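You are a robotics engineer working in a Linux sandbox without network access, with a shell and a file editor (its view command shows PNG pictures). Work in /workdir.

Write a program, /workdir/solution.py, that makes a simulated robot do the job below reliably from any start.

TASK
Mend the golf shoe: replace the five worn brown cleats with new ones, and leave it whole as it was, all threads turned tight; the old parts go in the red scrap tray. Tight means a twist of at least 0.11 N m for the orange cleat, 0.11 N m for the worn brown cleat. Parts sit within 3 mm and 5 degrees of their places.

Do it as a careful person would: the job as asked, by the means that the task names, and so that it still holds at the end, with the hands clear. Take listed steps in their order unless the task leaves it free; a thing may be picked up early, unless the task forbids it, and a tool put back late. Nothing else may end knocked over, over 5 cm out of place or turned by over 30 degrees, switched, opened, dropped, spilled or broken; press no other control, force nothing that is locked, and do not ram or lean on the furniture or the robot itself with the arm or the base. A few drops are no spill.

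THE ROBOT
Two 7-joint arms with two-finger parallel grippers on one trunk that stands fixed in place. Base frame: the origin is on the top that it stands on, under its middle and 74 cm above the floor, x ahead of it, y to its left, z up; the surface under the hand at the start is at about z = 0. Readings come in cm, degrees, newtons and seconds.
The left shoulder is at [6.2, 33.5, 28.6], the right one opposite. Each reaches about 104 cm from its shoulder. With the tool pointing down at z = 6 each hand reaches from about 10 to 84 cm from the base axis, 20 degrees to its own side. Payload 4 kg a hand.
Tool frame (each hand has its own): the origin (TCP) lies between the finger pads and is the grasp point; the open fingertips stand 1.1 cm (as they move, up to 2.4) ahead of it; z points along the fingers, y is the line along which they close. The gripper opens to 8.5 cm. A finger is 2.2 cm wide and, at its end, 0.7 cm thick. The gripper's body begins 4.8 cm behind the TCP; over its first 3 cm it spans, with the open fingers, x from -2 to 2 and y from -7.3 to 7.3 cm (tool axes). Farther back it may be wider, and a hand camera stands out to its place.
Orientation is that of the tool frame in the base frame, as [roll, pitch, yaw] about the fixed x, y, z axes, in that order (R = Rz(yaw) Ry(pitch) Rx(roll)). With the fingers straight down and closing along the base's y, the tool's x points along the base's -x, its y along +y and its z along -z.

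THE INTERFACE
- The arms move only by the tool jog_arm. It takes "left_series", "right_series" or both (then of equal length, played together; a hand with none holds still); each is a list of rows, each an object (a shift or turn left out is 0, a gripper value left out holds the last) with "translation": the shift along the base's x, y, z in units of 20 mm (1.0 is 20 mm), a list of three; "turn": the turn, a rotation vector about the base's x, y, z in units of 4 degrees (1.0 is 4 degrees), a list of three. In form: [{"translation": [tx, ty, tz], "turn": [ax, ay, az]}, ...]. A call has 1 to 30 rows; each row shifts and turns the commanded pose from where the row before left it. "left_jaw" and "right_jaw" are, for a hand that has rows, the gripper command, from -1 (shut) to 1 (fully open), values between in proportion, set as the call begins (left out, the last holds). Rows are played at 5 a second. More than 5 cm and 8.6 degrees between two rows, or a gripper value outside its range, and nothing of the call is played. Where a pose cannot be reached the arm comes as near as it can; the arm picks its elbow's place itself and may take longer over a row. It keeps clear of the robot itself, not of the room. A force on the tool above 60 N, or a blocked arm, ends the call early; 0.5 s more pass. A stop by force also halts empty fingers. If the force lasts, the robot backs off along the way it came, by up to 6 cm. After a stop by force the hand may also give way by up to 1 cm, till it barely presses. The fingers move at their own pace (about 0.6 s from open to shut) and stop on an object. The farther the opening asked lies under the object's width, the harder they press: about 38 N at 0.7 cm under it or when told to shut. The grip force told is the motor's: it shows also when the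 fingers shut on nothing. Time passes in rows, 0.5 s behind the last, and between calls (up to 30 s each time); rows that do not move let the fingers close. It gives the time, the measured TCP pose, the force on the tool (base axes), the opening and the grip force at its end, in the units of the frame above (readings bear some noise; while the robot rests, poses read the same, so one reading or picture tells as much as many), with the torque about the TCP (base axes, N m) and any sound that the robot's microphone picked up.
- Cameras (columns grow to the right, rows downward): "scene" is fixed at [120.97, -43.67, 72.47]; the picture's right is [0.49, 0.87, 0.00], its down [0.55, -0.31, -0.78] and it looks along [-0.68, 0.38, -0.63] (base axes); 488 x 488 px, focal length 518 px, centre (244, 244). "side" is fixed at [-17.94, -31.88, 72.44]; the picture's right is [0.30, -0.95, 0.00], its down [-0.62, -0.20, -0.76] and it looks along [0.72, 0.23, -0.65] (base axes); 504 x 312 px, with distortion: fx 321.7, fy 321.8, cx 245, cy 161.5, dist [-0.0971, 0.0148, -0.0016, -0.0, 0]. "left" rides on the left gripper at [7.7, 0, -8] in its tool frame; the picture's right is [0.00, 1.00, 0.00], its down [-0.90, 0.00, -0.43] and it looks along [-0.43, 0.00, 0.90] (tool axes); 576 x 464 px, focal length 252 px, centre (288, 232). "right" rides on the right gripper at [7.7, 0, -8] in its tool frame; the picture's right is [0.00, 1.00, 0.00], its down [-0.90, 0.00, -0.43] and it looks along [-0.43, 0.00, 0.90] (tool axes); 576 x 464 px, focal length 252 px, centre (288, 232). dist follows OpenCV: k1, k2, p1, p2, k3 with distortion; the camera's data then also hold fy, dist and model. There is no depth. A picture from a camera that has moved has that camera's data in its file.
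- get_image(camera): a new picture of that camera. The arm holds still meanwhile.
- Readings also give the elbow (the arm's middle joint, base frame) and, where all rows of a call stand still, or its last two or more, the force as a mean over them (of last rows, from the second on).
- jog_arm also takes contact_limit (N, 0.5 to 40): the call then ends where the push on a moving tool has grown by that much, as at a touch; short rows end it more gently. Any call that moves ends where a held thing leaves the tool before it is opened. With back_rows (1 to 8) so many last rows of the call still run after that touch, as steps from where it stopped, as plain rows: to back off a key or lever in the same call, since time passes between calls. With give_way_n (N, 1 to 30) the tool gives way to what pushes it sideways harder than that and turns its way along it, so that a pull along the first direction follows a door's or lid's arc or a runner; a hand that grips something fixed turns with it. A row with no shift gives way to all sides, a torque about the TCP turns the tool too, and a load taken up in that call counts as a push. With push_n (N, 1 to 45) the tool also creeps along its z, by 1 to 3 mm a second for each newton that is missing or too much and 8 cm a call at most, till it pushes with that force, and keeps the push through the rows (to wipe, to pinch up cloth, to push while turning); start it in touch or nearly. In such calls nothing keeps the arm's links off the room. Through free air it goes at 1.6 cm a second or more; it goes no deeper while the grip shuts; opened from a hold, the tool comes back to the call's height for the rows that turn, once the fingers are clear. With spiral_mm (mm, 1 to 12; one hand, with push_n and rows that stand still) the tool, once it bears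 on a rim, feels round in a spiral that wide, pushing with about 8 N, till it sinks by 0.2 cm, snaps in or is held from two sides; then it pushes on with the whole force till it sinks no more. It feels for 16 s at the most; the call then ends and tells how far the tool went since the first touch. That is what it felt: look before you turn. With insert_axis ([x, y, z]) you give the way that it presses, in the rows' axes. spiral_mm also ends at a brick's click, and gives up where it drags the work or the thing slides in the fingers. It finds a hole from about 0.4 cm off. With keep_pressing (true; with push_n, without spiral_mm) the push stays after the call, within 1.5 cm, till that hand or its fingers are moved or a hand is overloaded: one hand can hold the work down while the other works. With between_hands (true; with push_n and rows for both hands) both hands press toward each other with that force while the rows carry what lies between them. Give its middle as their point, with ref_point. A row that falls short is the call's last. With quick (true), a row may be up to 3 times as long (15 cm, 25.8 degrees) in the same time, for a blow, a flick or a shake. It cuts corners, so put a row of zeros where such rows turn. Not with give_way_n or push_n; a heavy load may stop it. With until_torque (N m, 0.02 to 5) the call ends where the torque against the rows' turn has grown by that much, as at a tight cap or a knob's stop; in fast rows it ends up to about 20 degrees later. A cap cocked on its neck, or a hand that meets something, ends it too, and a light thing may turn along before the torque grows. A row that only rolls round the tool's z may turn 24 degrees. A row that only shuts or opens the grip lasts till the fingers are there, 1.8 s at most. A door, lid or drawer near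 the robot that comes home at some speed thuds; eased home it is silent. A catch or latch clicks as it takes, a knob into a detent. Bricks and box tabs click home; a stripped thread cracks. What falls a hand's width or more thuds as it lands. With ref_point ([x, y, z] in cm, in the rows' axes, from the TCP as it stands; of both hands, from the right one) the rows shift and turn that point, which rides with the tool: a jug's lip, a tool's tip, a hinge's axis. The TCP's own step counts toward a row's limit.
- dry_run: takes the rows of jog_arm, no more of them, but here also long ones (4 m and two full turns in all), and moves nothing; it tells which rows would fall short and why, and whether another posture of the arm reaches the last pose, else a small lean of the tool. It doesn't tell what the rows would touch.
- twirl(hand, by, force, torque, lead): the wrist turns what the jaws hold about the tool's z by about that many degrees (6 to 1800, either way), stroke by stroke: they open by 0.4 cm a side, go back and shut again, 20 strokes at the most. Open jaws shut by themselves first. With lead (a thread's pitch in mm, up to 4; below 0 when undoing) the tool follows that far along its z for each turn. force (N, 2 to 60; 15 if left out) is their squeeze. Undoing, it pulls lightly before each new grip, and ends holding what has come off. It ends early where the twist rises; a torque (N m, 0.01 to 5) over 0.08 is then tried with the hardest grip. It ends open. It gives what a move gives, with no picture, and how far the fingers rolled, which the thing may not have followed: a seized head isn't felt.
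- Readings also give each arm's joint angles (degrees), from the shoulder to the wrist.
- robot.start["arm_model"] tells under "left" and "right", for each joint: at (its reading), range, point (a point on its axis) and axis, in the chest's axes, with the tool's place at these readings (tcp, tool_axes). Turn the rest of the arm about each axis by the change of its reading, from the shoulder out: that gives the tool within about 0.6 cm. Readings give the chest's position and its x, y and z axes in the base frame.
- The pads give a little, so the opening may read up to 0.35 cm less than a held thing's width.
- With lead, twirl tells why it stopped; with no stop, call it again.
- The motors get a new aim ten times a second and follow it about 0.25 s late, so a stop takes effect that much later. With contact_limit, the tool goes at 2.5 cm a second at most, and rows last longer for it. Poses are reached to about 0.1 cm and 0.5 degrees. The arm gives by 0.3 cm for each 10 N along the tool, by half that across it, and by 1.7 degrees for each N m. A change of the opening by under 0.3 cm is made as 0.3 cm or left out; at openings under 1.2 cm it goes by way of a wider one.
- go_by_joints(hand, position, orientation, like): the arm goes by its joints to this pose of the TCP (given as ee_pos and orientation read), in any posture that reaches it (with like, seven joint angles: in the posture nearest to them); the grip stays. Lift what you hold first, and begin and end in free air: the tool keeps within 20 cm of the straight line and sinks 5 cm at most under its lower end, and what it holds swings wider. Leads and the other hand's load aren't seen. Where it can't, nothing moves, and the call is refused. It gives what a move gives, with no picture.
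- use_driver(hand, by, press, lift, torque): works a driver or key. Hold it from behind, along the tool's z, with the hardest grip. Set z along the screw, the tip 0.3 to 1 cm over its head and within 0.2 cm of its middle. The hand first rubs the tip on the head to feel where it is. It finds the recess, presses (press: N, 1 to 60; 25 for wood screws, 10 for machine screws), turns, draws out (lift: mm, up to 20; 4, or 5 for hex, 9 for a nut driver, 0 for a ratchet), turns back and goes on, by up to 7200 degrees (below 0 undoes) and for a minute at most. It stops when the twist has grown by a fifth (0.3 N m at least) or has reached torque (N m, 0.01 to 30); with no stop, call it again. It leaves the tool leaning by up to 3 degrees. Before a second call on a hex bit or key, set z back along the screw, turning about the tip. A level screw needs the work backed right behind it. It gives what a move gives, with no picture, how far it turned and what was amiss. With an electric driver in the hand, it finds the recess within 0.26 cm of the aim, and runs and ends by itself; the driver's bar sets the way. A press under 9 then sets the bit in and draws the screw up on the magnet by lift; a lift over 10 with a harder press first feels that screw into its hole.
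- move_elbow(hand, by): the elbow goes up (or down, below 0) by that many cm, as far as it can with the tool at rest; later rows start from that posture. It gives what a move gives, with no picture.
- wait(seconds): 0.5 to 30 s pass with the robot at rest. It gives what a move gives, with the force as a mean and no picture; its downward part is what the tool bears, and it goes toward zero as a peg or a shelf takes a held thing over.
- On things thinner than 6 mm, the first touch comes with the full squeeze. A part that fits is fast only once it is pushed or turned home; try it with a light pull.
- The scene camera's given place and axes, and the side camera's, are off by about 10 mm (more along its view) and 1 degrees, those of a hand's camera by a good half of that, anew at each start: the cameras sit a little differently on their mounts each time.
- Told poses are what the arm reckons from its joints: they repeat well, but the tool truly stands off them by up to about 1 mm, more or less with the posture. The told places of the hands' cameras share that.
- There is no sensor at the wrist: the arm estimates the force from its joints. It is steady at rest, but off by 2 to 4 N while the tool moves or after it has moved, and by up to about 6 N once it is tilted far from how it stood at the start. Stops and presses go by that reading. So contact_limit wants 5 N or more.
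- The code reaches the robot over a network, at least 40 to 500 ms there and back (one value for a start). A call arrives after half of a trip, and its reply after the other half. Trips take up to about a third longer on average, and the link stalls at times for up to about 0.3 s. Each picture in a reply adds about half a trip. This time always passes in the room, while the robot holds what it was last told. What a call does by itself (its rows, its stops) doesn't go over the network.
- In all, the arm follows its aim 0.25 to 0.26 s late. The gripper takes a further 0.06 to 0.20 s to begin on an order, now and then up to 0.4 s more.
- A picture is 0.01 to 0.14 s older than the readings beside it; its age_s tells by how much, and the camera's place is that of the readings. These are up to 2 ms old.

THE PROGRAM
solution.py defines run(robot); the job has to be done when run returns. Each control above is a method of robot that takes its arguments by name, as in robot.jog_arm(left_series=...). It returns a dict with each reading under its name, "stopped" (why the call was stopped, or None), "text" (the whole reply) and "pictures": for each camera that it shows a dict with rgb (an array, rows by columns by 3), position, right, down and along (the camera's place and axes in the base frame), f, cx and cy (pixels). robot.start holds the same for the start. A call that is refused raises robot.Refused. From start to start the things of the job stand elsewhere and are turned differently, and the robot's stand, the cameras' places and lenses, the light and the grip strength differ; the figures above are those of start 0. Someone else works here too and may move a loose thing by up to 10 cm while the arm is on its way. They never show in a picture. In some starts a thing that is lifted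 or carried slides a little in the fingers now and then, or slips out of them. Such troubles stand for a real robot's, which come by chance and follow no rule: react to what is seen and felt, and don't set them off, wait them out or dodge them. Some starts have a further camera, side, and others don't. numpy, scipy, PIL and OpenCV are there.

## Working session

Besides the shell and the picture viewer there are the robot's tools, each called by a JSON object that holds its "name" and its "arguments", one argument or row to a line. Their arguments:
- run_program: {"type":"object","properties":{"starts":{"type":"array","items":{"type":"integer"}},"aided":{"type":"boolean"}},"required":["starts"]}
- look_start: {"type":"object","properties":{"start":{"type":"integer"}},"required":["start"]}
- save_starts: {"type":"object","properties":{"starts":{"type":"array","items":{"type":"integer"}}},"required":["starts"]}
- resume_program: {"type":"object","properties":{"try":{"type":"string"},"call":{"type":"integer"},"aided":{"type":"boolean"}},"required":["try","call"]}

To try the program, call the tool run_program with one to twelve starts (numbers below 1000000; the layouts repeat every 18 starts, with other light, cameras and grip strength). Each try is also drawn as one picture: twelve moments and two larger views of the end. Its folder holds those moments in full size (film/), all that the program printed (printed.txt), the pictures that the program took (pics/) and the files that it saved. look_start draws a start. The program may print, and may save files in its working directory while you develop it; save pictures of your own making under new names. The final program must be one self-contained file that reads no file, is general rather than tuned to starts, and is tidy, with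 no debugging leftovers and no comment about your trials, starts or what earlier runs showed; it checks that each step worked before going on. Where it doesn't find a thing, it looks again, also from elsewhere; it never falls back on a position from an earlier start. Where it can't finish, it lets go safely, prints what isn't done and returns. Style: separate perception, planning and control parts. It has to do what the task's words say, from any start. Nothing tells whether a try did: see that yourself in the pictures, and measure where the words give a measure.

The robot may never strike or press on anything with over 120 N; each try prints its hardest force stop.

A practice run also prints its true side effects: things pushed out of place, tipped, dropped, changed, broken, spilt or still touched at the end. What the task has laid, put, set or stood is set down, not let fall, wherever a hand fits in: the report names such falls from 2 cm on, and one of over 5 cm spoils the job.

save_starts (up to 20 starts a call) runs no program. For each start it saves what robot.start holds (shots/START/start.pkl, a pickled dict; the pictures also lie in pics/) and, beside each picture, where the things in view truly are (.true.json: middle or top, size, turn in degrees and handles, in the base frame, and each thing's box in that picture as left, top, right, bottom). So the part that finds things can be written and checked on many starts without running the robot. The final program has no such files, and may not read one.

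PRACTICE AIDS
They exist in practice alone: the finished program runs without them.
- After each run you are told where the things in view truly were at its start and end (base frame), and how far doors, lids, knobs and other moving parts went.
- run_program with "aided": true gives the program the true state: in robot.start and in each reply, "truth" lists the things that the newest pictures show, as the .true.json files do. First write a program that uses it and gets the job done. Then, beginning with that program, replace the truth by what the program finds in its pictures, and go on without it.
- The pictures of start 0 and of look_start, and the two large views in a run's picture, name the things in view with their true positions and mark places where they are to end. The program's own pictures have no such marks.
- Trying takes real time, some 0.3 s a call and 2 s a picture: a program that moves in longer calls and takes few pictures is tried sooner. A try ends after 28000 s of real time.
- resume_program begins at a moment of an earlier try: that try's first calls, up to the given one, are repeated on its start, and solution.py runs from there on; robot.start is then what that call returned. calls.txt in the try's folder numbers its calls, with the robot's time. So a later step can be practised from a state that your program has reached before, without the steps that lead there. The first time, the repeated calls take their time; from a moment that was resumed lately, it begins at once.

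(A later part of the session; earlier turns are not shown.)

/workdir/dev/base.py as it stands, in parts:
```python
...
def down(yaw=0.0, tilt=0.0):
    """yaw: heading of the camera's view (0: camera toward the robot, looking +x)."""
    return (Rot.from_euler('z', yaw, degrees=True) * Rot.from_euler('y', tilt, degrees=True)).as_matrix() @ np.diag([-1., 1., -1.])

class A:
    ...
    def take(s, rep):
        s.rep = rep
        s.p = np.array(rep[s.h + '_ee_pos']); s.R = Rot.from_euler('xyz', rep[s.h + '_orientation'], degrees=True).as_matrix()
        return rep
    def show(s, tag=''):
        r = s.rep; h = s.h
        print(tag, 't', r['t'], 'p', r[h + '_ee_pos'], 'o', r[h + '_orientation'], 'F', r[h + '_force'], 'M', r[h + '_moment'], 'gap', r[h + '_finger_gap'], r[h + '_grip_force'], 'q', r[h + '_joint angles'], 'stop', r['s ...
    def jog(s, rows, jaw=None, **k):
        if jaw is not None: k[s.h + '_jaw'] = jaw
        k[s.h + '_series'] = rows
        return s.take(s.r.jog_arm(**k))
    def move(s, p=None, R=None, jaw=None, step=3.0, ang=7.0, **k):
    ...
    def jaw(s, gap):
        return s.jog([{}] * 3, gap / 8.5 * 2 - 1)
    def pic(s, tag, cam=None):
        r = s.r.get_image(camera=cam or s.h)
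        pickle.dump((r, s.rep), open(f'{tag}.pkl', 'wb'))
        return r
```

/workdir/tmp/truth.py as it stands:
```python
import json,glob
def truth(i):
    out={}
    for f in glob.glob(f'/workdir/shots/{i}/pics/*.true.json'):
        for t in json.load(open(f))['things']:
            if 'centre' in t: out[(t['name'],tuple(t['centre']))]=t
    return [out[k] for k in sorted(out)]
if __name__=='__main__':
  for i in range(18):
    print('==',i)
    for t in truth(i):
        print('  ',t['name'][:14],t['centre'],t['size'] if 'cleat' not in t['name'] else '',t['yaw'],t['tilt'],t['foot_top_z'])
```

View /workdir/tmp/a.png

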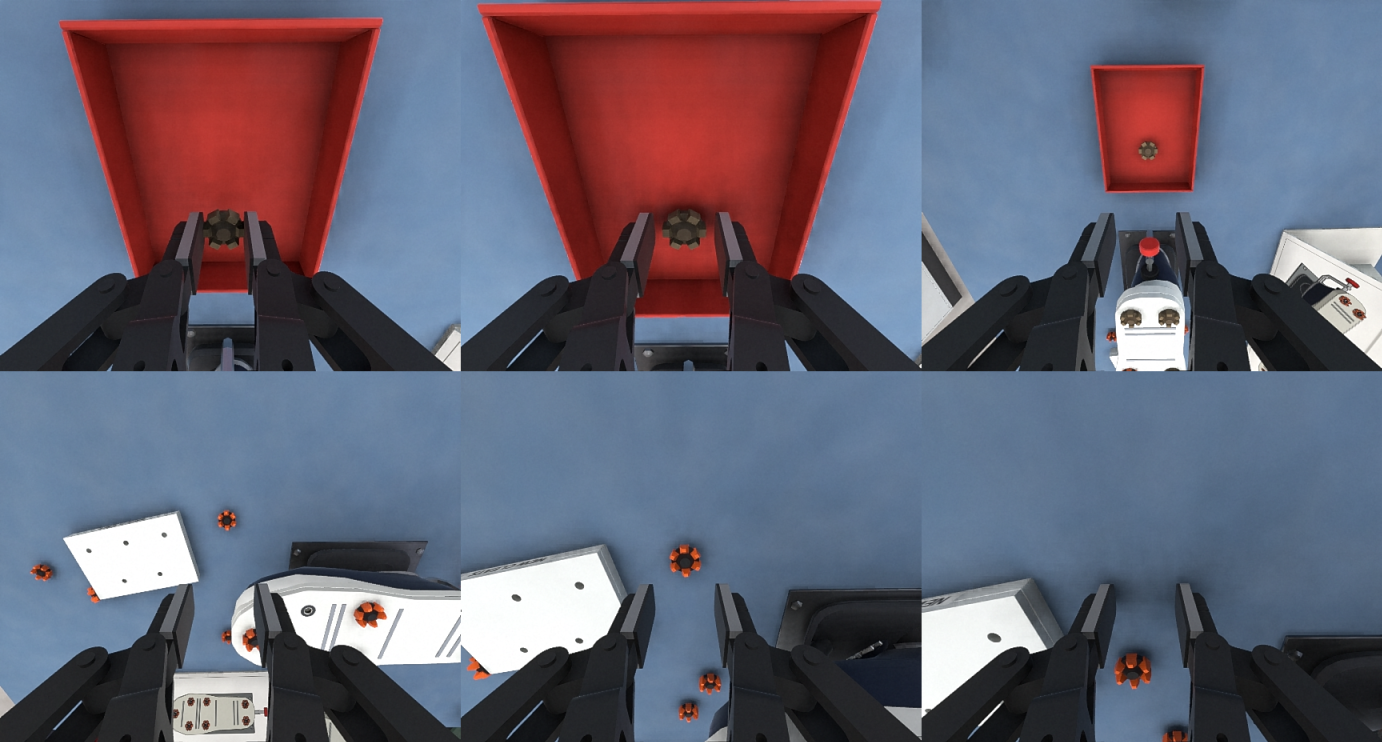

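```bash
cd /workdir; cat >> dev/base.py <<'E'
def near(rep, p, r=1.5):
    return [(t['name'][:4], t['centre'], t['yaw'], t['tilt']) for t in rep.get('truth', []) if 'centre' in t and np.linalg.norm(np.array(t['centre'][:2]) - p[:2]) < r]
def roll(a, deg, dz=0.0, per=20, **k):
    n = int(np.ceil(abs(deg) / per))
    return a.jog([{'translation': [0, 0, dz / n / 2], 'turn': [0, 0, deg / n / 4]}] * n, **k)
def extra(rep):
    return [l for l in rep['text'].split('\n') if not l.startswith(('left', 'right_', 'chest', 't:'))]
E
cat > dev/e3.py <<'E'
def run(robot):
    a = A(robot, 'right')
    S = np.array([57.5, -6.7, 0])
    a.move([65.2, -12.3, 20], down(-270))
    roll(a, 270)
    a.move([65.2, 9.1, 20], down(0))
    a.move([65.2, 9.1, 8], down(0), contact_limit=8); a.show(); a.pic('c1')
    a.move([65.2, 9.1, 2.75], down(0), step=0.5, contact_limit=8); a.show(); print(near(a.pic('c2'), a.p))
    a.jaw(0); a.show('grip'); a.pic('c3')
    a.move([65.2, 9.1, 20], down(0)); a.pic('c4')
    a.move(S + [0, 0, 18], down(0)); a.show(); print(near(a.pic('c5'), S))
    a.move(S + [0, 0, 16], down(0)); a.show(); print(near(a.pic('c6'), S))
    a.move(S + [0, 0, 14.5], down(0), step=0.05, contact_limit=5); a.show('ins'); print(near(a.pic('c7'), S))
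    for i in range(3):
        a.take(robot.twirl(hand='right', by=400, force=15, torque=0.2, lead=4.0)); a.show('twirl'); print(extra(a.rep)); print(near(a.pic(f'tw{i}'), S))
    a.move(a.p + [0, 0, 5]); a.pic('end')
E
cat dev/base.py dev/e3.py > solution.py
```

```text
(no output)
```

{"name": "resume_program", "arguments": {
  "try": "003_start0",
  "call": 42,
  "aided": true
}}

```text
start 0: the program ran to its end; ended at 130 s after 25 calls; force stops 0; side effects: none; picture: runs/005_start0/film.png
truly, at the start (base frame, cm): orange cleat middle [86.0, -0.7, 1.1], turned 110.0 degrees; orange cleat middle [65.2, 9.1, 0.7], turned 150.0 degrees; orange cleat middle [52.0, -6.6, 12.7], turned 0.0 degrees; orange cleat middle [93.2, -4.5, 0.7], turned -134.0 degrees; orange cleat middle [65.2, -12.3, 0.7], turned 153.0 degrees; orange cleat middle [62.7, 3.4, 0.7], turned 147.0 degrees; orange cleat middle [62.4, -3.5, 12.7], turned 0.0 degrees; worn brown cleat middle [38.8, -5.7, 12.7], turned 0.0 degrees; worn brown cleat middle [38.8, -1.3, 12.7], turned 0.0 degrees; worn brown cleat middle [52.0, -0.4, 12.7], turned 0.0 degrees; worn brown cleat middle [57.5, -6.7, 12.7], turned 0.0 degrees; worn brown cleat middle [57.5, -0.3, 12.7], turned 0.0 degrees; red scrap tray top [20.0, -3.5, 0.4], turned 0.0 degrees; leaflet middle [57.1, 28.9, 13.3], turned 1.0 degrees; red scrap tray middle [20.0, -3.5, 1.5], turned 0.0 degrees
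truly, at the end (base frame, cm): orange cleat middle [86.0, -0.7, 1.1], turned 110.0 degrees; orange cleat middle [57.5, -6.7, 12.7], turned -119.0 degrees; orange cleat middle [52.0, -6.6, 12.7], turned 0.0 degrees; orange cleat middle [93.2, -4.5, 0.7], turned -134.0 degrees; orange cleat middle [66.1, -6.5, 0.7], turned 153.0 degrees; orange cleat middle [62.7, 3.4, 0.7], turned 147.0 degrees; orange cleat middle [62.4, -3.5, 12.7], turned 0.0 degrees; worn brown cleat middle [38.8, -5.7, 12.7], turned 0.0 degrees; worn brown cleat middle [38.8, -1.3, 12.7], turned 0.0 degrees; worn brown cleat middle [52.0, -0.4, 12.7], turned 0.0 degrees; worn brown cleat middle [22.2, -3.6, 1.1], turned -90.0 degrees; worn brown cleat middle [57.5, -0.3, 12.7], turned 0.0 degrees; red scrap tray top [20.0, -3.5, 0.4], turned 0.0 degrees; white cleat holder middle [78.4, -6.8, 0.9], turned 12.0 degrees; leaflet middle [57.1, 28.9, 13.3], turned 1.0 degrees; red scrap tray middle [20.0, -3.5, 1.5], turned 0.0 degrees
 t 73.5 p [65.23, 9.05, 8.01] o [179.8, -0.2, 179.8] F [-0.8, 0.1, 0.4] M [-0.09, -0.12, -0.05] gap 3.51 0.0 q [33.7, 81.2, -51.4, 5.4, 50.6, 95.4, 141.8] stop None
 t 76.4 p [65.18, 9.04, 2.73] o [-179.9, 0.2, 179.8] F [0.0, -0.1, -0.4] M [-0.31, -0.05, 0.11] gap 3.51 0.1 q [30.4, 82.4, -50.5, 16.1, 50.2, 87.2, 137.0] stop None
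[('oran', [65.2, 9.1, 0.7], 150.0, 0)]
grip t 78.1 p [65.19, 9.04, 2.78] o [-179.9, 0.3, 179.8] F [0.3, -0.1, -0.1] M [-0.35, -0.05, 0.08] gap 2.44 38.1 q [30.4, 82.3, -50.5, 16.1, 50.2, 87.2, 137.0] stop None
 t 82.3 p [57.51, -6.68, 17.93] o [179.9, 0.2, 179.7] F [-0.7, -0.4, -1.2] M [-0.2, 0.07, -0.25] gap 2.44 38.2 q [1.3, 56.3, -63.0, 66.7, 48.5, 82.6, 122.9] stop None
[('oran', [57.5, -6.7, 15.8], 150.0, 0)]
 t 83.1 p [57.5, -6.6, 15.99] o [-179.8, -0.5, -179.7] F [-0.8, -1.6, -0.4] M [0.13, -0.07, -0.15] gap 2.44 37.6 q [1.5, 57.8, -62.3, 67.4, 49.1, 81.3, 123.0] stop None
[('oran', [57.4, -6.7, 13.9], 151.0, 1)]
ins t 87.2 p [57.51, -6.67, 15.14] o [179.7, -0.2, 179.8] F [-0.9, -0.9, -0.7] M [0.03, -0.03, -0.15] gap 2.44 38.0 q [1.0, 58.1, -62.0, 68.8, 49.4, 79.5, 122.1] stop stopped in row 17 (right hand): the force on the tool changed by as much as was asked; the commanded pose now lies on the row's line, as far along as the tool got
[('oran', [57.5, -6.7, 13.0], 150.0, 0)]
twirl t 105.9 p [57.56, -6.69, 14.87] o [180.0, 0.0, -29.4] F [-0.6, -0.2, -0.5] M [-0.29, 0.13, -0.08] gap 3.6 0.2 q [22.2, 44.6, -9.3, 70.0, 7.1, 65.9, -61.1] stop the twist at the wrist rose to the torque asked for
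['fingers rolled: 248.0', 'strokes: 3', 'stopped: the twist at the wrist rose to the torque asked for']
[('oran', [57.5, -6.7, 12.7], -118.0, 0)]
twirl t 117.6 p [57.55, -6.7, 14.87] o [-179.9, 0.1, -35.6] F [-0.8, 0.4, 0.1] M [-0.2, -0.01, -0.19] gap 3.68 0.0 q [23.1, 44.4, -7.4, 70.2, 5.5, 65.7, -66.3] stop the twist at the wrist rose to the torque asked for
['fingers rolled: 2.0', 'strokes: 2', 'stopped: the twist at the wrist rose to the torque asked for']
[('oran', [57.5, -6.7, 12.7], -118.0, 0)]
twirl t 129.2 p [57.53, -6.68, 14.88] o [-179.9, 0.1, -43.5] F [-1.0, -0.4, -0.8] M [-0.02, -0.24, -0.21] gap 3.57 0.0 q [24.3, 44.2, -5.1, 70.3, 3.7, 65.6, -73.0] stop the twist at the wrist rose to the torque asked for
['fingers rolled: 2.0', 'strokes: 2', 'stopped: the twist at the wrist rose to the torque asked for']
[('oran', [57.5, -6.7, 12.7], -119.0, 0)]
```

```bash
cd /workdir; d=$(ls -d runs/* | tail -1); echo $d; cut -c1-330 $d/printed.txt; cat $d/calls.txt | tail -25 | tr '\n' ';'
```

```text
runs/005_start0
 t 73.5 p [65.23, 9.05, 8.01] o [179.8, -0.2, 179.8] F [-0.8, 0.1, 0.4] M [-0.09, -0.12, -0.05] gap 3.51 0.0 q [33.7, 81.2, -51.4, 5.4, 50.6, 95.4, 141.8] stop None
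 t 76.4 p [65.18, 9.04, 2.73] o [-179.9, 0.2, 179.8] F [0.0, -0.1, -0.4] M [-0.31, -0.05, 0.11] gap 3.51 0.1 q [30.4, 82.4, -50.5, 16.1, 50.2, 87.2, 137.0] stop None
[('oran', [65.2, 9.1, 0.7], 150.0, 0)]
grip t 78.1 p [65.19, 9.04, 2.78] o [-179.9, 0.3, 179.8] F [0.3, -0.1, -0.1] M [-0.35, -0.05, 0.08] gap 2.44 38.1 q [30.4, 82.3, -50.5, 16.1, 50.2, 87.2, 137.0] stop None
 t 82.3 p [57.51, -6.68, 17.93] o [179.9, 0.2, 179.7] F [-0.7, -0.4, -1.2] M [-0.2, 0.07, -0.25] gap 2.44 38.2 q [1.3, 56.3, -63.0, 66.7, 48.5, 82.6, 122.9] stop None
[('oran', [57.5, -6.7, 15.8], 150.0, 0)]
 t 83.1 p [57.5, -6.6, 15.99] o [-179.8, -0.5, -179.7] F [-0.8, -1.6, -0.4] M [0.13, -0.07, -0.15] gap 2.44 37.6 q [1.5, 57.8, -62.3, 67.4, 49.1, 81.3, 123.0] stop None
[('oran', [57.4, -6.7, 13.9], 151.0, 1)]
ins t 87.2 p [57.51, -6.67, 15.14] o [179.7, -0.2, 179.8] F [-0.9, -0.9, -0.7] M [0.03, -0.03, -0.15] gap 2.44 38.0 q [1.0, 58.1, -62.0, 68.8, 49.4, 79.5, 122.1] stop stopped in row 17 (right hand): the force on the tool changed by as much as was asked; the commanded pose now lies on the row's line, as far along as the tool got
[('oran', [57.5, -6.7, 13.0], 150.0, 0)]
twirl t 105.9 p [57.56, -6.69, 14.87] o [180.0, 0.0, -29.4] F [-0.6, -0.2, -0.5] M [-0.29, 0.13, -0.08] gap 3.6 0.2 q [22.2, 44.6, -9.3, 70.0, 7.1, 65.9, -61.1] stop the twist at the wrist rose to the torque asked for
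['fingers rolled: 248.0', 'strokes: 3', 'stopped: the twist at the wrist rose to the torque asked for']
[('oran', [57.5, -6.7, 12.7], -118.0, 0)]
twirl t 117.6 p [57.55, -6.7, 14.87] o [-179.9, 0.1, -35.6] F [-0.8, 0.4, 0.1] M [-0.2, -0.01, -0.19] gap 3.68 0.0 q [23.1, 44.4, -7.4, 70.2, 5.5, 65.7, -66.3] stop the twist at the wrist rose to the torque asked for
['fingers rolled: 2.0', 'strokes: 2', 'stopped: the twist at the wrist rose to the torque asked for']
[('oran', [57.5, -6.7, 12.7], -118.0, 0)]
twirl t 129.2 p [57.53, -6.68, 14.88] o [-179.9, 0.1, -43.5] F [-1.0, -0.4, -0.8] M [-0.02, -0.24, -0.21] gap 3.57 0.0 q [24.3, 44.2, -5.1, 70.3, 3.7, 65.6, -73.0] stop the twist at the wrist rose to the torque asked for
['fingers rolled: 2.0', 'strokes: 2', 'stopped: the twist at the wrist rose to the torque asked for']
[('oran', [57.5, -6.7, 12.7], -119.0, 0)]
43 61.0 s jog_arm;44 65.7 s jog_arm;45 67.9 s jog_arm;46 73.5 s jog_arm;47 73.6 s get_image;48 76.4 s jog_arm;49 76.5 s get_image;50 78.1 s jog_arm;51 78.2 s get_image;52 79.8 s jog_arm;53 79.9 s get_image;54 82.3 s jog_arm;55 82.3 s get_image;56 83.1 s jog_arm;57 83.2 s get_image;58 87.2 s jog_arm;59 87.2 s get_image;60 105.9 s twirl;61 106.0 s get_image;62 117.6 s twirl;63 117.7 s get_image;64 129.2 s twirl;65 129.2 s get_image;66 130.2 s jog_arm;67 130.3 s get_image;
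```

```bash
cd /workdir; cat > dev/e4.py <<'E'
def run(robot):
    a = A(robot, 'right')
    S = np.array([57.5, -6.7, 0])
    for tq in [0.25, 0.3, 0.4, 0.5, 0.7, 1.0]:
        a.take(robot.twirl(hand='right', by=60, force=15, torque=tq, lead=4.0)); print(tq, a.p, extra(a.rep)); print(near(a.pic(f'x'), S))
    a.move(a.p + [0, 0, 5]); a.pic('end')
E
cat dev/base.py dev/e4.py > solution.py
```

```text
(no output)
```

{"name": "resume_program", "arguments": {
  "try": "005_start0",
  "call": 61,
  "aided": true
}}

```text
start 0: the program ran to its end; ended at 175 s after 14 calls; force stops 0; side effects: none; picture: runs/006_start0/film.png
truly, at the start (base frame, cm): orange cleat middle [86.0, -0.7, 1.1], turned 110.0 degrees; orange cleat middle [65.2, 9.1, 0.7], turned 150.0 degrees; orange cleat middle [52.0, -6.6, 12.7], turned 0.0 degrees; orange cleat middle [93.2, -4.5, 0.7], turned -134.0 degrees; orange cleat middle [65.2, -12.3, 0.7], turned 153.0 degrees; orange cleat middle [62.7, 3.4, 0.7], turned 147.0 degrees; orange cleat middle [62.4, -3.5, 12.7], turned 0.0 degrees; worn brown cleat middle [38.8, -5.7, 12.7], turned 0.0 degrees; worn brown cleat middle [38.8, -1.3, 12.7], turned 0.0 degrees; worn brown cleat middle [52.0, -0.4, 12.7], turned 0.0 degrees; worn brown cleat middle [57.5, -6.7, 12.7], turned 0.0 degrees; worn brown cleat middle [57.5, -0.3, 12.7], turned 0.0 degrees; red scrap tray top [20.0, -3.5, 0.4], turned 0.0 degrees; leaflet middle [57.1, 28.9, 13.3], turned 1.0 degrees; red scrap tray middle [20.0, -3.5, 1.5], turned 0.0 degrees
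truly, at the end (base frame, cm): orange cleat middle [86.0, -0.7, 1.1], turned 110.0 degrees; orange cleat middle [57.5, -6.7, 12.7], turned -120.0 degrees; orange cleat middle [52.0, -6.6, 12.7], turned 0.0 degrees; orange cleat middle [93.2, -4.5, 0.7], turned -134.0 degrees; orange cleat middle [66.1, -6.5, 0.7], turned 153.0 degrees; orange cleat middle [62.7, 3.4, 0.7], turned 147.0 degrees; orange cleat middle [62.4, -3.5, 12.7], turned 0.0 degrees; worn brown cleat middle [38.8, -5.7, 12.7], turned 0.0 degrees; worn brown cleat middle [38.8, -1.3, 12.7], turned 0.0 degrees; worn brown cleat middle [52.0, -0.4, 12.7], turned 0.0 degrees; worn brown cleat middle [22.2, -3.6, 1.1], turned -90.0 degrees; worn brown cleat middle [57.5, -0.3, 12.7], turned 0.0 degrees; red scrap tray top [20.0, -3.5, 0.4], turned 0.0 degrees; white cleat holder middle [78.4, -6.8, 0.9], turned 12.0 degrees; leaflet middle [57.1, 28.9, 13.3], turned 1.0 degrees; red scrap tray middle [20.0, -3.5, 1.5], turned 0.0 degrees
0.25 [57.55 -6.68 14.88] ['fingers rolled: 2.0', 'strokes: 2', 'stopped: the twist at the wrist rose to the torque asked for']
[('oran', [57.5, -6.7, 12.7], -119.0, 0)]
0.3 [57.52 -6.65 14.88] ['fingers rolled: 2.0', 'strokes: 2', 'stopped: the twist at the wrist rose to the torque asked for']
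[('oran', [57.5, -6.7, 12.7], -118.0, 0)]
0.4 [57.51 -6.65 14.88] ['fingers rolled: 8.0', 'strokes: 2', 'stopped: the twist at the wrist rose to the torque asked for']
[('oran', [57.5, -6.7, 12.7], -116.0, 0)]
0.5 [57.53 -6.68 14.89] ['fingers rolled: 11.0', 'strokes: 2', 'stopped: the twist at the wrist rose to the torque asked for']
[('oran', [57.5, -6.7, 12.7], -116.0, 0)]
0.7 [57.56 -6.68 14.86] ['fingers rolled: 60.0', 'strokes: 1']
[('oran', [57.5, -6.7, 12.7], -120.0, 0)]
1.0 [57.56 -6.67 14.91] ['fingers rolled: 60.0', 'strokes: 1']
[('oran', [57.5, -6.7, 12.7], -120.0, 0)]
```

```bash
cd /workdir; cat > dev/e5.py <<'E'
def run(robot):
    a = A(robot, 'right')
    S = np.array([57.5, -6.7, 0])
    for off in [(0.5, 0), (0.3, 0), (0, 0.25), (0.2, 0), (0, -0.15), (0.1, 0), (0, 0)]:
        a.move(S + [*off, 15.7], down(0), step=0.5)
        a.move(S + [*off, 15.7], down(0), step=0.5)
        b = near(a.pic('x'), S)
        a.move(S + [*off, 14.5], down(0), step=0.05, contact_limit=5); print(off, b, a.p, a.rep['right_force'], near(a.pic('c7'), S))
        a.jog([{}] * 6, push_n=8); print('   push', a.p, a.rep['right_force'], near(a.pic('c7'), S), extra(a.rep))
    off = (0.3, 0.1)
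    a.move(S + [*off, 15.7], down(0), step=0.5)
    a.move(S + [*off, 14.5], down(0), step=0.05, contact_limit=5); print(off, a.p, near(a.pic('c7'), S))
    a.jog([{}] * 6, push_n=8, spiral_mm=5); print('   spiral', a.p, a.rep['t'], a.rep['right_force'], near(a.pic('c7'), S), extra(a.rep))
    a.take(robot.twirl(hand='right', by=400, force=15, torque=0.2, lead=4.0)); a.show('twirl'); print(extra(a.rep)); print(near(a.pic(f'tw'), S))
E
cat dev/base.py dev/e5.py > solution.py
```

```text
(no output)
```

{"name": "resume_program", "arguments": {
  "try": "005_start0",
  "call": 57,
  "aided": true
}}

```text
start 0: the program ran to its end; ended at 169 s after 56 calls; force stops 0; side effects: none; picture: runs/007_start0/film.png
truly, at the start (base frame, cm): orange cleat middle [86.0, -0.7, 1.1], turned 110.0 degrees; orange cleat middle [65.2, 9.1, 0.7], turned 150.0 degrees; orange cleat middle [52.0, -6.6, 12.7], turned 0.0 degrees; orange cleat middle [93.2, -4.5, 0.7], turned -134.0 degrees; orange cleat middle [65.2, -12.3, 0.7], turned 153.0 degrees; orange cleat middle [62.7, 3.4, 0.7], turned 147.0 degrees; orange cleat middle [62.4, -3.5, 12.7], turned 0.0 degrees; worn brown cleat middle [38.8, -5.7, 12.7], turned 0.0 degrees; worn brown cleat middle [38.8, -1.3, 12.7], turned 0.0 degrees; worn brown cleat middle [52.0, -0.4, 12.7], turned 0.0 degrees; worn brown cleat middle [57.5, -6.7, 12.7], turned 0.0 degrees; worn brown cleat middle [57.5, -0.3, 12.7], turned 0.0 degrees; red scrap tray top [20.0, -3.5, 0.4], turned 0.0 degrees; leaflet middle [57.1, 28.9, 13.3], turned 1.0 degrees; red scrap tray middle [20.0, -3.5, 1.5], turned 0.0 degrees
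truly, at the end (base frame, cm): orange cleat middle [86.0, -0.7, 1.1], turned 110.0 degrees; orange cleat middle [57.5, -6.7, 12.8], turned -82.0 degrees; orange cleat middle [52.0, -6.6, 12.7], turned 0.0 degrees; orange cleat middle [93.2, -4.5, 0.7], turned -134.0 degrees; orange cleat middle [66.1, -6.5, 0.7], turned 153.0 degrees; orange cleat middle [62.7, 3.4, 0.7], turned 147.0 degrees; orange cleat middle [62.4, -3.5, 12.7], turned 0.0 degrees; worn brown cleat middle [38.8, -5.7, 12.7], turned 0.0 degrees; worn brown cleat middle [38.8, -1.3, 12.7], turned 0.0 degrees; worn brown cleat middle [52.0, -0.4, 12.7], turned 0.0 degrees; worn brown cleat middle [22.2, -3.6, 1.1], turned -90.0 degrees; worn brown cleat middle [57.5, -0.3, 12.7], turned 0.0 degrees; red scrap tray top [20.0, -3.5, 0.4], turned 0.0 degrees; white cleat holder middle [78.4, -6.8, 0.9], turned 12.0 degrees; leaflet middle [57.1, 28.9, 13.3], turned 1.0 degrees; red scrap tray middle [20.0, -3.5, 1.5], turned 0.0 degrees
[-3.4, -2.8, 8.7] [('oran', [57.9, -6.7, 13.2], 151.0, 0)] ["right joints allow a turn about the tool's z of: [360.0, -60.0]"]
(0.3, 0) [('oran', [57.6, -6.7, 13.3], 146.0, 0)] [57.89 -6.69 15.3 ] [-1.8, -0.4, 0.1] [('oran', [57.9, -6.7, 13.2], 146.0, 0)]
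   push [57.9  -6.68 15.3 ] [-3.2, -1.7, 7.7] [('oran', [57.9, -6.7, 13.2], 146.0, 0)] ["right joints allow a turn about the tool's z of: [360.0, -60.0]"]
(0, 0.25) [('oran', [57.9, -6.4, 13.5], 133.0, 1)] [57.67 -6.34 15.25] [-0.7, -0.5, -0.5] [('oran', [58.0, -6.4, 13.2], 133.0, 1)]
   push [57.69 -6.31 15.25] [-2.6, -1.8, 7.1] [('oran', [58.0, -6.3, 13.2], 133.0, 1)] ["right joints allow a turn about the tool's z of: [360.0, -60.0]"]
(0.2, 0) [('oran', [58.0, -6.8, 13.5], 134.0, 1)] [57.69 -6.8  15.28] [-0.7, -0.1, 0.2] [('oran', [58.0, -6.8, 13.2], 134.0, 1)]
   push [57.7  -6.78 15.28] [-2.6, -1.6, 7.7] [('oran', [58.0, -6.8, 13.2], 134.0, 1)] ["right joints allow a turn about the tool's z of: [360.0, -60.0]"]
(0, -0.15) [('oran', [57.7, -6.9, 13.5], 133.0, 1)] [57.52 -6.89 15.28] [-0.3, -0.6, -0.1] [('oran', [57.8, -6.9, 13.2], 133.0, 1)]
   push [57.53 -6.86 15.28] [-1.9, -1.6, 7.0] [('oran', [57.8, -6.9, 13.2], 134.0, 1)] ["right joints allow a turn about the tool's z of: [360.0, -60.0]"]
(0.1, 0) [('oran', [57.9, -6.7, 13.4], 133.0, 1)] [57.63 -6.6  15.28] [-0.8, -1.1, -0.5] [('oran', [57.9, -6.6, 13.2], 134.0, 1)]
   push [57.65 -6.59 15.28] [-1.7, -1.1, 6.6] [('oran', [57.9, -6.6, 13.2], 134.0, 1)] ["right joints allow a turn about the tool's z of: [360.0, -60.0]"]
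(0, 0) [('oran', [57.7, -6.8, 13.5], 127.0, 3)] [57.27 -6.67 15.21] [-2.0, 0.7, 0.5] [('oran', [57.5, -6.7, 13.1], 123.0, 6)]
   push [57.28 -6.66 15.2 ] [-5.2, -0.5, 8.5] [('oran', [57.5, -6.7, 13.1], 123.0, 5)] ["right joints allow a turn about the tool's z of: [360.0, -60.0]"]
(0.3, 0.1) [57.29 -6.66 15.15] [('oran', [57.5, -6.7, 13.0], 123.0, 0)]
   spiral [57.27 -6.64 15.11] 150.7 [-0.2, 2.4, 8.0] [('oran', [57.5, -6.7, 13.0], 125.0, 0)] ["right joints allow a turn about the tool's z of: [360.0, -60.0]", 'the right tool went since the first touch: [-0.01, 0.02, -0.06]']
twirl t 168.9 p [57.54, -6.66, 14.89] o [-179.4, 0.5, 29.0] F [-0.9, 0.4, -1.0] M [-0.26, -0.29, -0.12] gap 3.68 0.1 q [16.3, 46.4, -21.0, 69.0, 15.7, 67.8, -8.3] stop the twist at the wrist rose to the torque asked for
['fingers rolled: 179.0', 'strokes: 3', 'stopped: the twist at the wrist rose to the torque asked for']
[('oran', [57.5, -6.7, 12.8], -82.0, 0)]
```

```bash
cd /workdir; cut -c1-250 runs/007_start0/printed.txt | head -3; cat > dev/e6.py <<'E'
def held(a, S, deg, per=0.5):
    a.jaw(0); m0 = a.rep['right_moment'][2]
    roll(a, deg, deg / 900, per=max(per, abs(deg) / 30)); m1 = a.rep['right_moment'][2]
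    a.take(a.r.wait(seconds=1)); m2 = a.rep['right_moment'][2]; o = a.rep['right_orientation'][2]; y1 = near(a.pic('x'), S)
    a.jaw(3.2); m3 = a.rep['right_moment'][2]
    print(deg, 'Mz', m0, m1, m2, m3, 'held %.2f' % (m2 - m3), 'yaw', o, a.rep['right_orientation'][2], y1, near(a.pic('x'), S)[0][2], extra(a.rep)[1:], flush=True)
def run(robot):
    a = A(robot, 'right')
    S = np.array([57.5, -6.7, 0])
    print('continue')
    for d in [-5, -10, -10, -10, -10, -10, -10, -5]:
        held(a, S, d)
    a.move(a.p + [0, 0, 4])
    for S, ds in [(np.array([57.5, -0.3, 0]), [1, 1, 1, 1, 2, 2, 4, 8, -8, -4, -2, -2, -2, -2]), (np.array([52, -0.4, 0]), [-1, -1, -2, -2, -4, -8, 1, 1, 2, 2, 4])]:
        print('cleat', S)
        a.move(S + [0, 0, 18], down(-90)); a.move(S + [0, 0, 14.98], down(-90), step=0.5)
        for d in ds:
            held(a, S, d)
        a.move(a.p + [0, 0, 4])
E
cat dev/base.py dev/e6.py > solution.py; tail -3 runs/007_start0/calls.txt
```

```text
(0.5, 0) [('oran', [58.0, -6.8, 13.6], 150.0, 0)] [57.91 -6.7  15.27] [-1.2, -0.9, -0.5] [('oran', [57.9, -6.7, 13.2], 151.0, 0)]
   push [57.92 -6.69 15.27] [-3.4, -2.8, 8.7] [('oran', [57.9, -6.7, 13.2], 151.0, 0)] ["right joints allow a turn about the tool's z of: [360.0, -60.0]"]
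(0.3, 0) [('oran', [57.6, -6.7, 13.3], 146.0, 0)] [57.89 -6.69 15.3 ] [-1.8, -0.4, 0.1] [('oran', [57.9, -6.7, 13.2], 146.0, 0)]
111 150.8 s get_image
112 168.9 s twirl
113 168.9 s get_image
```

{"name": "resume_program", "arguments": {
  "try": "007_start0",
  "call": 113,
  "aided": true
}}

```text
start 0: the program ran to its end; ended at 409 s after 205 calls; force stops 0; side effects: none; picture: runs/008_start0/film.png
truly, at the start (base frame, cm): orange cleat middle [86.0, -0.7, 1.1], turned 110.0 degrees; orange cleat middle [65.2, 9.1, 0.7], turned 150.0 degrees; orange cleat middle [52.0, -6.6, 12.7], turned 0.0 degrees; orange cleat middle [93.2, -4.5, 0.7], turned -134.0 degrees; orange cleat middle [65.2, -12.3, 0.7], turned 153.0 degrees; orange cleat middle [62.7, 3.4, 0.7], turned 147.0 degrees; orange cleat middle [62.4, -3.5, 12.7], turned 0.0 degrees; worn brown cleat middle [38.8, -5.7, 12.7], turned 0.0 degrees; worn brown cleat middle [38.8, -1.3, 12.7], turned 0.0 degrees; worn brown cleat middle [52.0, -0.4, 12.7], turned 0.0 degrees; worn brown cleat middle [57.5, -6.7, 12.7], turned 0.0 degrees; worn brown cleat middle [57.5, -0.3, 12.7], turned 0.0 degrees; red scrap tray top [20.0, -3.5, 0.4], turned 0.0 degrees; leaflet middle [57.1, 28.9, 13.3], turned 1.0 degrees; red scrap tray middle [20.0, -3.5, 1.5], turned 0.0 degrees
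truly, at the end (base frame, cm): orange cleat middle [86.0, -0.7, 1.1], turned 110.0 degrees; orange cleat middle [57.5, -6.7, 12.7], turned -145.0 degrees; orange cleat middle [52.0, -6.6, 12.7], turned 0.0 degrees; orange cleat middle [93.2, -4.5, 0.7], turned -134.0 degrees; orange cleat middle [66.1, -6.5, 0.7], turned 153.0 degrees; orange cleat middle [62.7, 3.4, 0.7], turned 147.0 degrees; orange cleat middle [62.4, -3.5, 12.7], turned 0.0 degrees; worn brown cleat middle [38.8, -5.7, 12.7], turned 0.0 degrees; worn brown cleat middle [38.8, -1.3, 12.7], turned 0.0 degrees; worn brown cleat middle [52.0, -0.4, 12.7], turned 5.0 degrees; worn brown cleat middle [22.2, -3.6, 1.1], turned -90.0 degrees; worn brown cleat middle [57.5, -0.3, 12.7], turned 0.0 degrees; red scrap tray top [20.0, -3.5, 0.4], turned 0.0 degrees; leaflet middle [57.1, 28.9, 13.3], turned 1.0 degrees; white cleat holder middle [78.4, -6.8, 0.9], turned 12.0 degrees; red scrap tray middle [20.0, -3.5, 1.5], turned 0.0 degrees

1 Mz -0.05 -0.2 -0.22 -0.1 held -0.12 yaw 90.4 90.9 [('worn', [57.5, -0.3, 12.7], 1.0, 0)] 0.0 []
1 Mz -0.1 -0.24 -0.22 -0.1 held -0.12 yaw 91.4 91.7 [('worn', [57.5, -0.3, 12.7], 1.0, 0)] 0.0 []
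1 Mz -0.09 -0.28 -0.29 -0.12 held -0.17 yaw 92.4 92.9 [('worn', [57.5, -0.3, 12.7], 1.0, 0)] 0.0 []
1 Mz -0.12 -0.25 -0.25 -0.11 held -0.14 yaw 93.5 93.5 [('worn', [57.5, -0.3, 12.7], 1.0, 0)] 0.0 []
2 Mz -0.12 -0.32 -0.31 -0.11 held -0.20 yaw 95.2 95.8 [('worn', [57.5, -0.3, 12.7], 2.0, 0)] 1.0 []
2 Mz -0.11 -0.35 -0.32 -0.15 held -0.17 yaw 97.3 97.8 [('worn', [57.5, -0.3, 12.7], 3.0, 0)] 2.0 []
4 Mz -0.16 -0.43 -0.4 -0.22 held -0.18 yaw 101.4 101.7 [('worn', [57.5, -0.3, 12.7], 6.0, 0)] 5.0 []
8 Mz -0.21 -0.24 -0.23 -0.11 held -0.12 yaw 109.7 109.7 [('worn', [57.5, -0.3, 12.8], 13.0, 0)] 12.0 []
-8 Mz -0.06 0.1 0.09 -0.09 held 0.18 yaw 101.9 101.7 [('worn', [57.5, -0.3, 12.7], 4.0, 0)] 5.0 []
-4 Mz -0.09 0.14 0.16 -0.05 held 0.21 yaw 97.9 97.9 [('worn', [57.5, -0.3, 12.7], 2.0, 0)] 2.0 []
-2 Mz -0.05 0.15 0.13 -0.05 held 0.18 yaw 96.2 95.7 [('worn', [57.5, -0.3, 12.7], 1.0, 0)] 1.0 []
-2 Mz -0.05 0.14 0.13 -0.05 held 0.18 yaw 94.0 93.5 [('worn', [57.5, -0.3, 12.7], -1.0, 0)] 0.0 []
-2 Mz -0.06 0.29 0.28 -0.04 held 0.32 yaw 92.0 91.5 [('worn', [57.5, -0.3, 12.7], -1.0, 0)] 0.0 []
-2 Mz -0.04 0.3 0.31 -0.01 held 0.32 yaw 90.2 89.7 [('worn', [57.5, -0.3, 12.7], -1.0, 0)] 0.0 []
cleat [52.  -0.4  0. ]
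-1 Mz -0.11 0.05 0.01 -0.1 held 0.11 yaw 89.7 89.2 [('worn', [52.0, -0.4, 12.7], -1.0, 0)] 0.0 []
-1 Mz -0.11 0.06 0.06 -0.1 held 0.16 yaw 88.7 88.2 [('worn', [52.0, -0.4, 12.7], -1.0, 0)] 0.0 []
-2 Mz -0.1 0.22 0.22 -0.08 held 0.30 yaw 86.8 86.3 [('worn', [52.0, -0.4, 12.7], -1.0, 0)] 0.0 []
-2 Mz -0.08 0.27 0.26 -0.09 held 0.35 yaw 84.9 84.4 [('worn', [52.0, -0.4, 12.7], -1.0, 0)] 0.0 []
-4 Mz -0.07 0.18 0.15 -0.1 held 0.25 yaw 80.6 80.1 [('worn', [52.0, -0.4, 12.7], -1.0, 0)] 0.0 []
-8 Mz -0.1 0.43 0.43 -0.06 held 0.49 yaw 73.1 72.1 [('worn', [52.0, -0.4, 12.7], -2.0, 0)] 0.0 []
1 Mz -0.08 -0.24 -0.23 -0.04 held -0.19 yaw 73.1 73.2 [('worn', [52.0, -0.4, 12.7], 1.0, 0)] 1.0 []
1 Mz -0.04 -0.24 -0.21 0.03 held -0.24 yaw 73.9 74.4 [('worn', [52.0, -0.4, 12.7], 1.0, 0)] 1.0 []
2 Mz 0.0 -0.2 -0.16 -0.01 held -0.15 yaw 76.1 76.4 [('worn', [52.0, -0.4, 12.7], 2.0, 0)] 2.0 []
2 Mz -0.02 -0.24 -0.25 -0.06 held -0.19 yaw 77.9 78.4 [('worn', [52.0, -0.4, 12.7], 3.0, 0)] 3.0 []
4 Mz -0.05 -0.28 -0.29 -0.1 held -0.19 yaw 81.8 82.3 [('worn', [52.0, -0.4, 12.7], 6.0, 0)] 5.0 []
```

```bash
cd /workdir; d=$(ls -d runs/* | tail -1); echo $d; cut -c1-200 $d/printed.txt | head -14
```

```text
runs/008_start0
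continue
-5 Mz -0.12 0.1 -0.02 -0.03 held 0.01 yaw 24.4 24.4 [('oran', [57.5, -6.7, 12.8], -86.0, 0)] -86.0 []
-10 Mz -0.06 0.01 -0.07 -0.15 held 0.08 yaw 14.3 14.3 [('oran', [57.5, -6.7, 12.8], -93.0, 0)] -93.0 []
-10 Mz -0.12 -0.04 -0.05 -0.05 held 0.00 yaw 4.4 4.4 [('oran', [57.5, -6.7, 12.8], -103.0, 0)] -103.0 []
-10 Mz -0.06 -0.1 -0.17 -0.15 held -0.02 yaw -5.9 -5.9 [('oran', [57.5, -6.7, 12.8], -113.0, 0)] -113.0 []
-10 Mz -0.13 0.16 0.09 0.02 held 0.07 yaw -15.5 -16.1 [('oran', [57.5, -6.7, 12.8], -123.0, 0)] -123.0 []
-10 Mz 0.04 0.1 -0.02 -0.06 held 0.04 yaw -25.7 -25.7 [('oran', [57.5, -6.7, 12.8], -132.0, 0)] -132.0 []
-10 Mz -0.04 0.26 0.02 -0.06 held 0.08 yaw -35.6 -35.6 [('oran', [57.5, -6.7, 12.7], -141.0, 0)] -141.0 []
-5 Mz -0.07 0.13 -0.01 -0.1 held 0.09 yaw -40.6 -40.7 [('oran', [57.5, -6.7, 12.7], -145.0, 0)] -145.0 []
cleat [57.5 -0.3  0. ]
1 Mz -0.05 -0.2 -0.22 -0.1 held -0.12 yaw 90.4 90.9 [('worn', [57.5, -0.3, 12.7], 1.0, 0)] 0.0 []
1 Mz -0.1 -0.24 -0.22 -0.1 held -0.12 yaw 91.4 91.7 [('worn', [57.5, -0.3, 12.7], 1.0, 0)] 0.0 []
1 Mz -0.09 -0.28 -0.29 -0.12 held -0.17 yaw 92.4 92.9 [('worn', [57.5, -0.3, 12.7], 1.0, 0)] 0.0 []
1 Mz -0.12 -0.25 -0.25 -0.11 held -0.14 yaw 93.5 93.5 [('worn', [57.5, -0.3, 12.7], 1.0, 0)] 0.0 []
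```

```bash
cd /workdir
cat > dev/e7.py <<'E'
def run(robot):
    a = A(robot, 'right'); l = A(robot, 'left')
    def dr(arm, p, R):
        d = np.array(p) - arm.p; w = Rot.from_matrix(R @ arm.R.T).as_rotvec(degrees=True)
        t = time.time()
        r = robot.dry_run(**{arm.h + '_series': [{'translation': list(d / 8), 'turn': list(w / 16)}] * 4})
        print('dry', p, {k: v for k, v in r.items() if k != 'truth'}, time.time() - t)
    dr(a, [50, -20, 20], down(0)); dr(a, [95, -5, 3], down(0)); dr(a, [7.8, 4.6, 3], down(0)); dr(a, [50, -20, 20], down(120)); dr(l, [7.8, 4.6, 3], down(0))
    l.move([40, 10, 45], down(0)); l.move([40, 10, 45], down(-90, -65)); l.show()
    a.move([42, -20, 35], down(0), jaw=-0.2); a.show(); l.pic('g0')
    a.move([42, -20, 35], down(-90)); a.show(); l.pic('g1')
    a.jaw(8.5); l.pic('g2')
    a.jaw(2.5); l.pic('g3')
    l.move([35, 25, 45], down(0))
    a.move([50, -25, 30], down(-100), jaw=1); a.move([50, -25, 30], down(-200)); a.move([50, -25, 30], down(-270)); a.show()
    a.move([50, -20, 12], down(-270, -20)); a.show(); a.pic('s0')
    a.move([66, -20, 12], down(-270, -20)); a.show(); a.pic('s1')
    a.move([34, -20, 12], down(-270, -20)); a.show(); a.pic('s2')
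    a.move([50, -25, 30], down(-270)); a.move([50, -25, 30], down(-180)); a.show()
    a.move([50, -25, 20], down(-90, 40)); a.show();
    a.move([50, -20, 8], down(-90, 70)); a.show(); a.pic('s3')
    a.move([50, -25, 30], down(-160, 20)); a.show()
    a.move([78, -3, 20], down(-160, 40)); a.show(); a.pic('f0')
    a.move([80, -3, 7], down(-160, 45)); a.show(); a.pic('f1')
    a.move([82, -1, 6], down(-160, 45)); a.show(); a.pic('f2')
    a.move([60, -20, 30], down(-160, 20)); a.move([30, -3.5, 30], down(-90, 0)); a.show()
    a.move([26, -3.5, 10], down(0, -20)); a.show(); a.pic('s4')
    a.move([30, 0, 30], down(-170, -30)); a.show(); a.pic('p0')
E
cat dev/base.py dev/e7.py > solution.py
```

```text
(no output)
```

{"name": "run_program", "arguments": {
  "starts": [14],
  "aided": true
}}

```text
start 14: the program ran to its end; ended at 72 s after 43 calls; force stops 0; side effects: none; picture: runs/009_start14/film.png
truly, at the start (base frame, cm): orange cleat middle [59.9, -13.9, 0.7], turned 38.0 degrees; orange cleat middle [88.1, 0.2, 0.7], turned -37.0 degrees; orange cleat middle [52.0, -6.6, 12.7], turned 0.0 degrees; orange cleat middle [77.1, 7.4, 0.7], turned 3.0 degrees; orange cleat middle [73.2, -3.9, 0.7], turned -16.0 degrees; orange cleat middle [55.4, 7.6, 0.7], turned -152.0 degrees; orange cleat middle [62.4, -3.5, 12.7], turned 0.0 degrees; worn brown cleat middle [38.8, -5.7, 12.7], turned 0.0 degrees; worn brown cleat middle [38.8, -1.3, 12.7], turned 0.0 degrees; worn brown cleat middle [52.0, -0.4, 12.7], turned 0.0 degrees; worn brown cleat middle [57.5, -6.7, 12.7], turned 0.0 degrees; worn brown cleat middle [57.5, -0.3, 12.7], turned 0.0 degrees; red scrap tray top [20.0, -3.5, 0.4], turned 0.0 degrees; leaflet middle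 [55.9, 24.2, 13.3], turned -4.0 degrees; red scrap tray middle [20.0, -3.5, 1.5], turned 0.0 degrees
truly, at the end (base frame, cm): orange cleat middle [59.9, -13.9, 0.7], turned 38.0 degrees; orange cleat middle [88.1, 0.2, 0.7], turned -37.0 degrees; orange cleat middle [52.0, -6.6, 12.7], turned 0.0 degrees; orange cleat middle [77.1, 7.4, 0.7], turned 3.0 degrees; orange cleat middle [73.2, -3.9, 0.7], turned -16.0 degrees; orange cleat middle [55.4, 7.6, 0.7], turned -152.0 degrees; orange cleat middle [62.4, -3.5, 12.7], turned 0.0 degrees; worn brown cleat middle [38.8, -5.7, 12.7], turned 0.0 degrees; worn brown cleat middle [38.8, -1.3, 12.7], turned 0.0 degrees; worn brown cleat middle [52.0, -0.4, 12.7], turned 0.0 degrees; worn brown cleat middle [57.5, -6.7, 12.7], turned 0.0 degrees; worn brown cleat middle [57.5, -0.3, 12.7], turned 0.0 degrees; red scrap tray top [20.0, -3.5, 0.4], turned 0.0 degrees; red scrap tray middle [20.0, -3.5, 1.5], turned 0.0 degrees; leaflet middle [55.9, 24.2, 13.3], turned -4.0 degrees
e
 t 13.0 p [42.01, -20.04, 34.99] o [-179.9, -0.2, 89.9] F [1.9, -0.9, -0.1] M [0.12, 0.38, 0.07] gap 3.36 0.0 q [-14.8, 14.1, -44.3, 86.7, 9.7, 83.3, 60.2] stop None
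 t 28.5 p [49.95, -24.97, 29.91] o [179.9, 0.3, -89.9] F [-0.4, -0.9, -0.2] M [0.2, -0.06, -0.01] gap 8.51 0.1 q [8.4, 19.7, -2.3, 83.8, 0.5, 76.5, -100.6] stop None
 t 30.5 p [50.03, -19.96, 11.99] o [179.8, 19.8, -90.1] F [-0.3, -1.0, -1.9] M [0.37, -0.1, 0.0] gap 8.51 0.1 q [-5.1, 33.4, -12.1, 103.9, -19.3, 43.3, -80.9] stop None
 t 32.6 p [65.98, -20.08, 11.94] o [-179.9, 20.1, -90.0] F [-0.3, -0.9, -0.7] M [-0.02, 0.09, -0.06] gap 8.51 0.0 q [-2.2, 50.4, -8.9, 67.7, -15.0, 61.7, -86.3] stop None
 t 35.5 p [33.9, -19.96, 12.1] o [-179.8, 20.0, -90.0] F [-0.1, -1.6, -0.9] M [0.23, -0.01, 0.02] gap 8.51 0.1 q [-12.0, 19.2, -20.7, 132.9, -27.8, 29.1, -73.1] stop None
 t 41.3 p [49.92, -24.9, 29.99] o [179.8, -0.2, 0.0] F [1.0, -2.7, -2.0] M [0.44, 0.13, 0.04] gap 8.51 0.0 q [-7.2, 21.7, -25.9, 83.3, 9.8, 77.1, -19.3] stop None
 t 44.7 p [50.08, -25.07, 20.04] o [179.9, -40.0, 90.2] F [-1.5, -2.0, -1.3] M [0.45, -0.12, 0.14] gap 8.51 0.1 q [-50.2, 46.4, -59.1, 98.3, -2.0, 54.2, 92.2] stop None
 t 46.4 p [49.97, -19.99, 7.98] o [179.9, -69.7, 90.2] F [-0.3, -2.8, -1.7] M [0.37, 0.04, -0.06] gap 8.51 0.1 q [-54.6, 83.8, -60.8, 98.8, -2.9, 44.3, 112.2] stop None
 t 49.9 p [50.02, -25.12, 30.1] o [-179.9, -19.9, 19.9] F [0.3, -0.5, -1.0] M [0.07, 0.02, 0.06] gap 8.51 0.0 q [-12.9, 8.0, -22.6, 103.4, -1.0, 49.7, 11.5] stop None
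 t 53.2 p [77.96, -3.05, 19.83] o [179.8, -40.1, 20.1] F [0.0, -1.2, -1.4] M [0.27, -0.21, 0.21] gap 8.51 0.2 q [19.5, 46.1, -7.5, 71.5, 18.8, 23.4, -17.4] stop None
 t 55.0 p [80.06, -3.03, 7.05] o [179.8, -45.0, 20.0] F [0.2, -1.6, -0.9] M [0.23, -0.08, 0.16] gap 8.51 0.1 q [24.5, 57.8, 3.2, 76.8, 18.8, 0.6, -22.7] stop None
 t 55.9 p [81.99, -0.89, 5.98] o [179.9, -44.9, 20.0] F [0.3, -2.7, -2.3] M [0.29, -0.12, 0.31] gap 8.51 0.0 q [25.1, 61.5, 2.5, 69.6, 18.4, 4.4, -22.7] stop None
 t 62.4 p [30.03, -3.51, 29.98] o [-180.0, 0.5, 90.0] F [2.3, -0.7, -1.4] M [0.07, 0.29, 0.13] gap 8.51 0.1 q [16.1, 16.0, -45.1, 94.3, 11.9, 75.1, 26.8] stop None
 t 65.8 p [25.95, -3.45, 9.99] o [-179.7, 19.8, 179.8] F [1.3, -2.7, -0.2] M [0.31, 0.19, 0.17] gap 8.51 0.0 q [37.9, 32.4, -46.4, 128.0, 65.8, 47.5, 46.2] stop None
 t 71.6 p [30.06, 0.02, 29.94] o [179.7, 29.8, 9.9] F [0.7, -1.3, -2.3] M [0.01, 0.11, -0.13] gap 8.51 0.0 q [33.3, 33.5, -16.5, 70.7, -9.1, 100.5, -38.8] stop None
```

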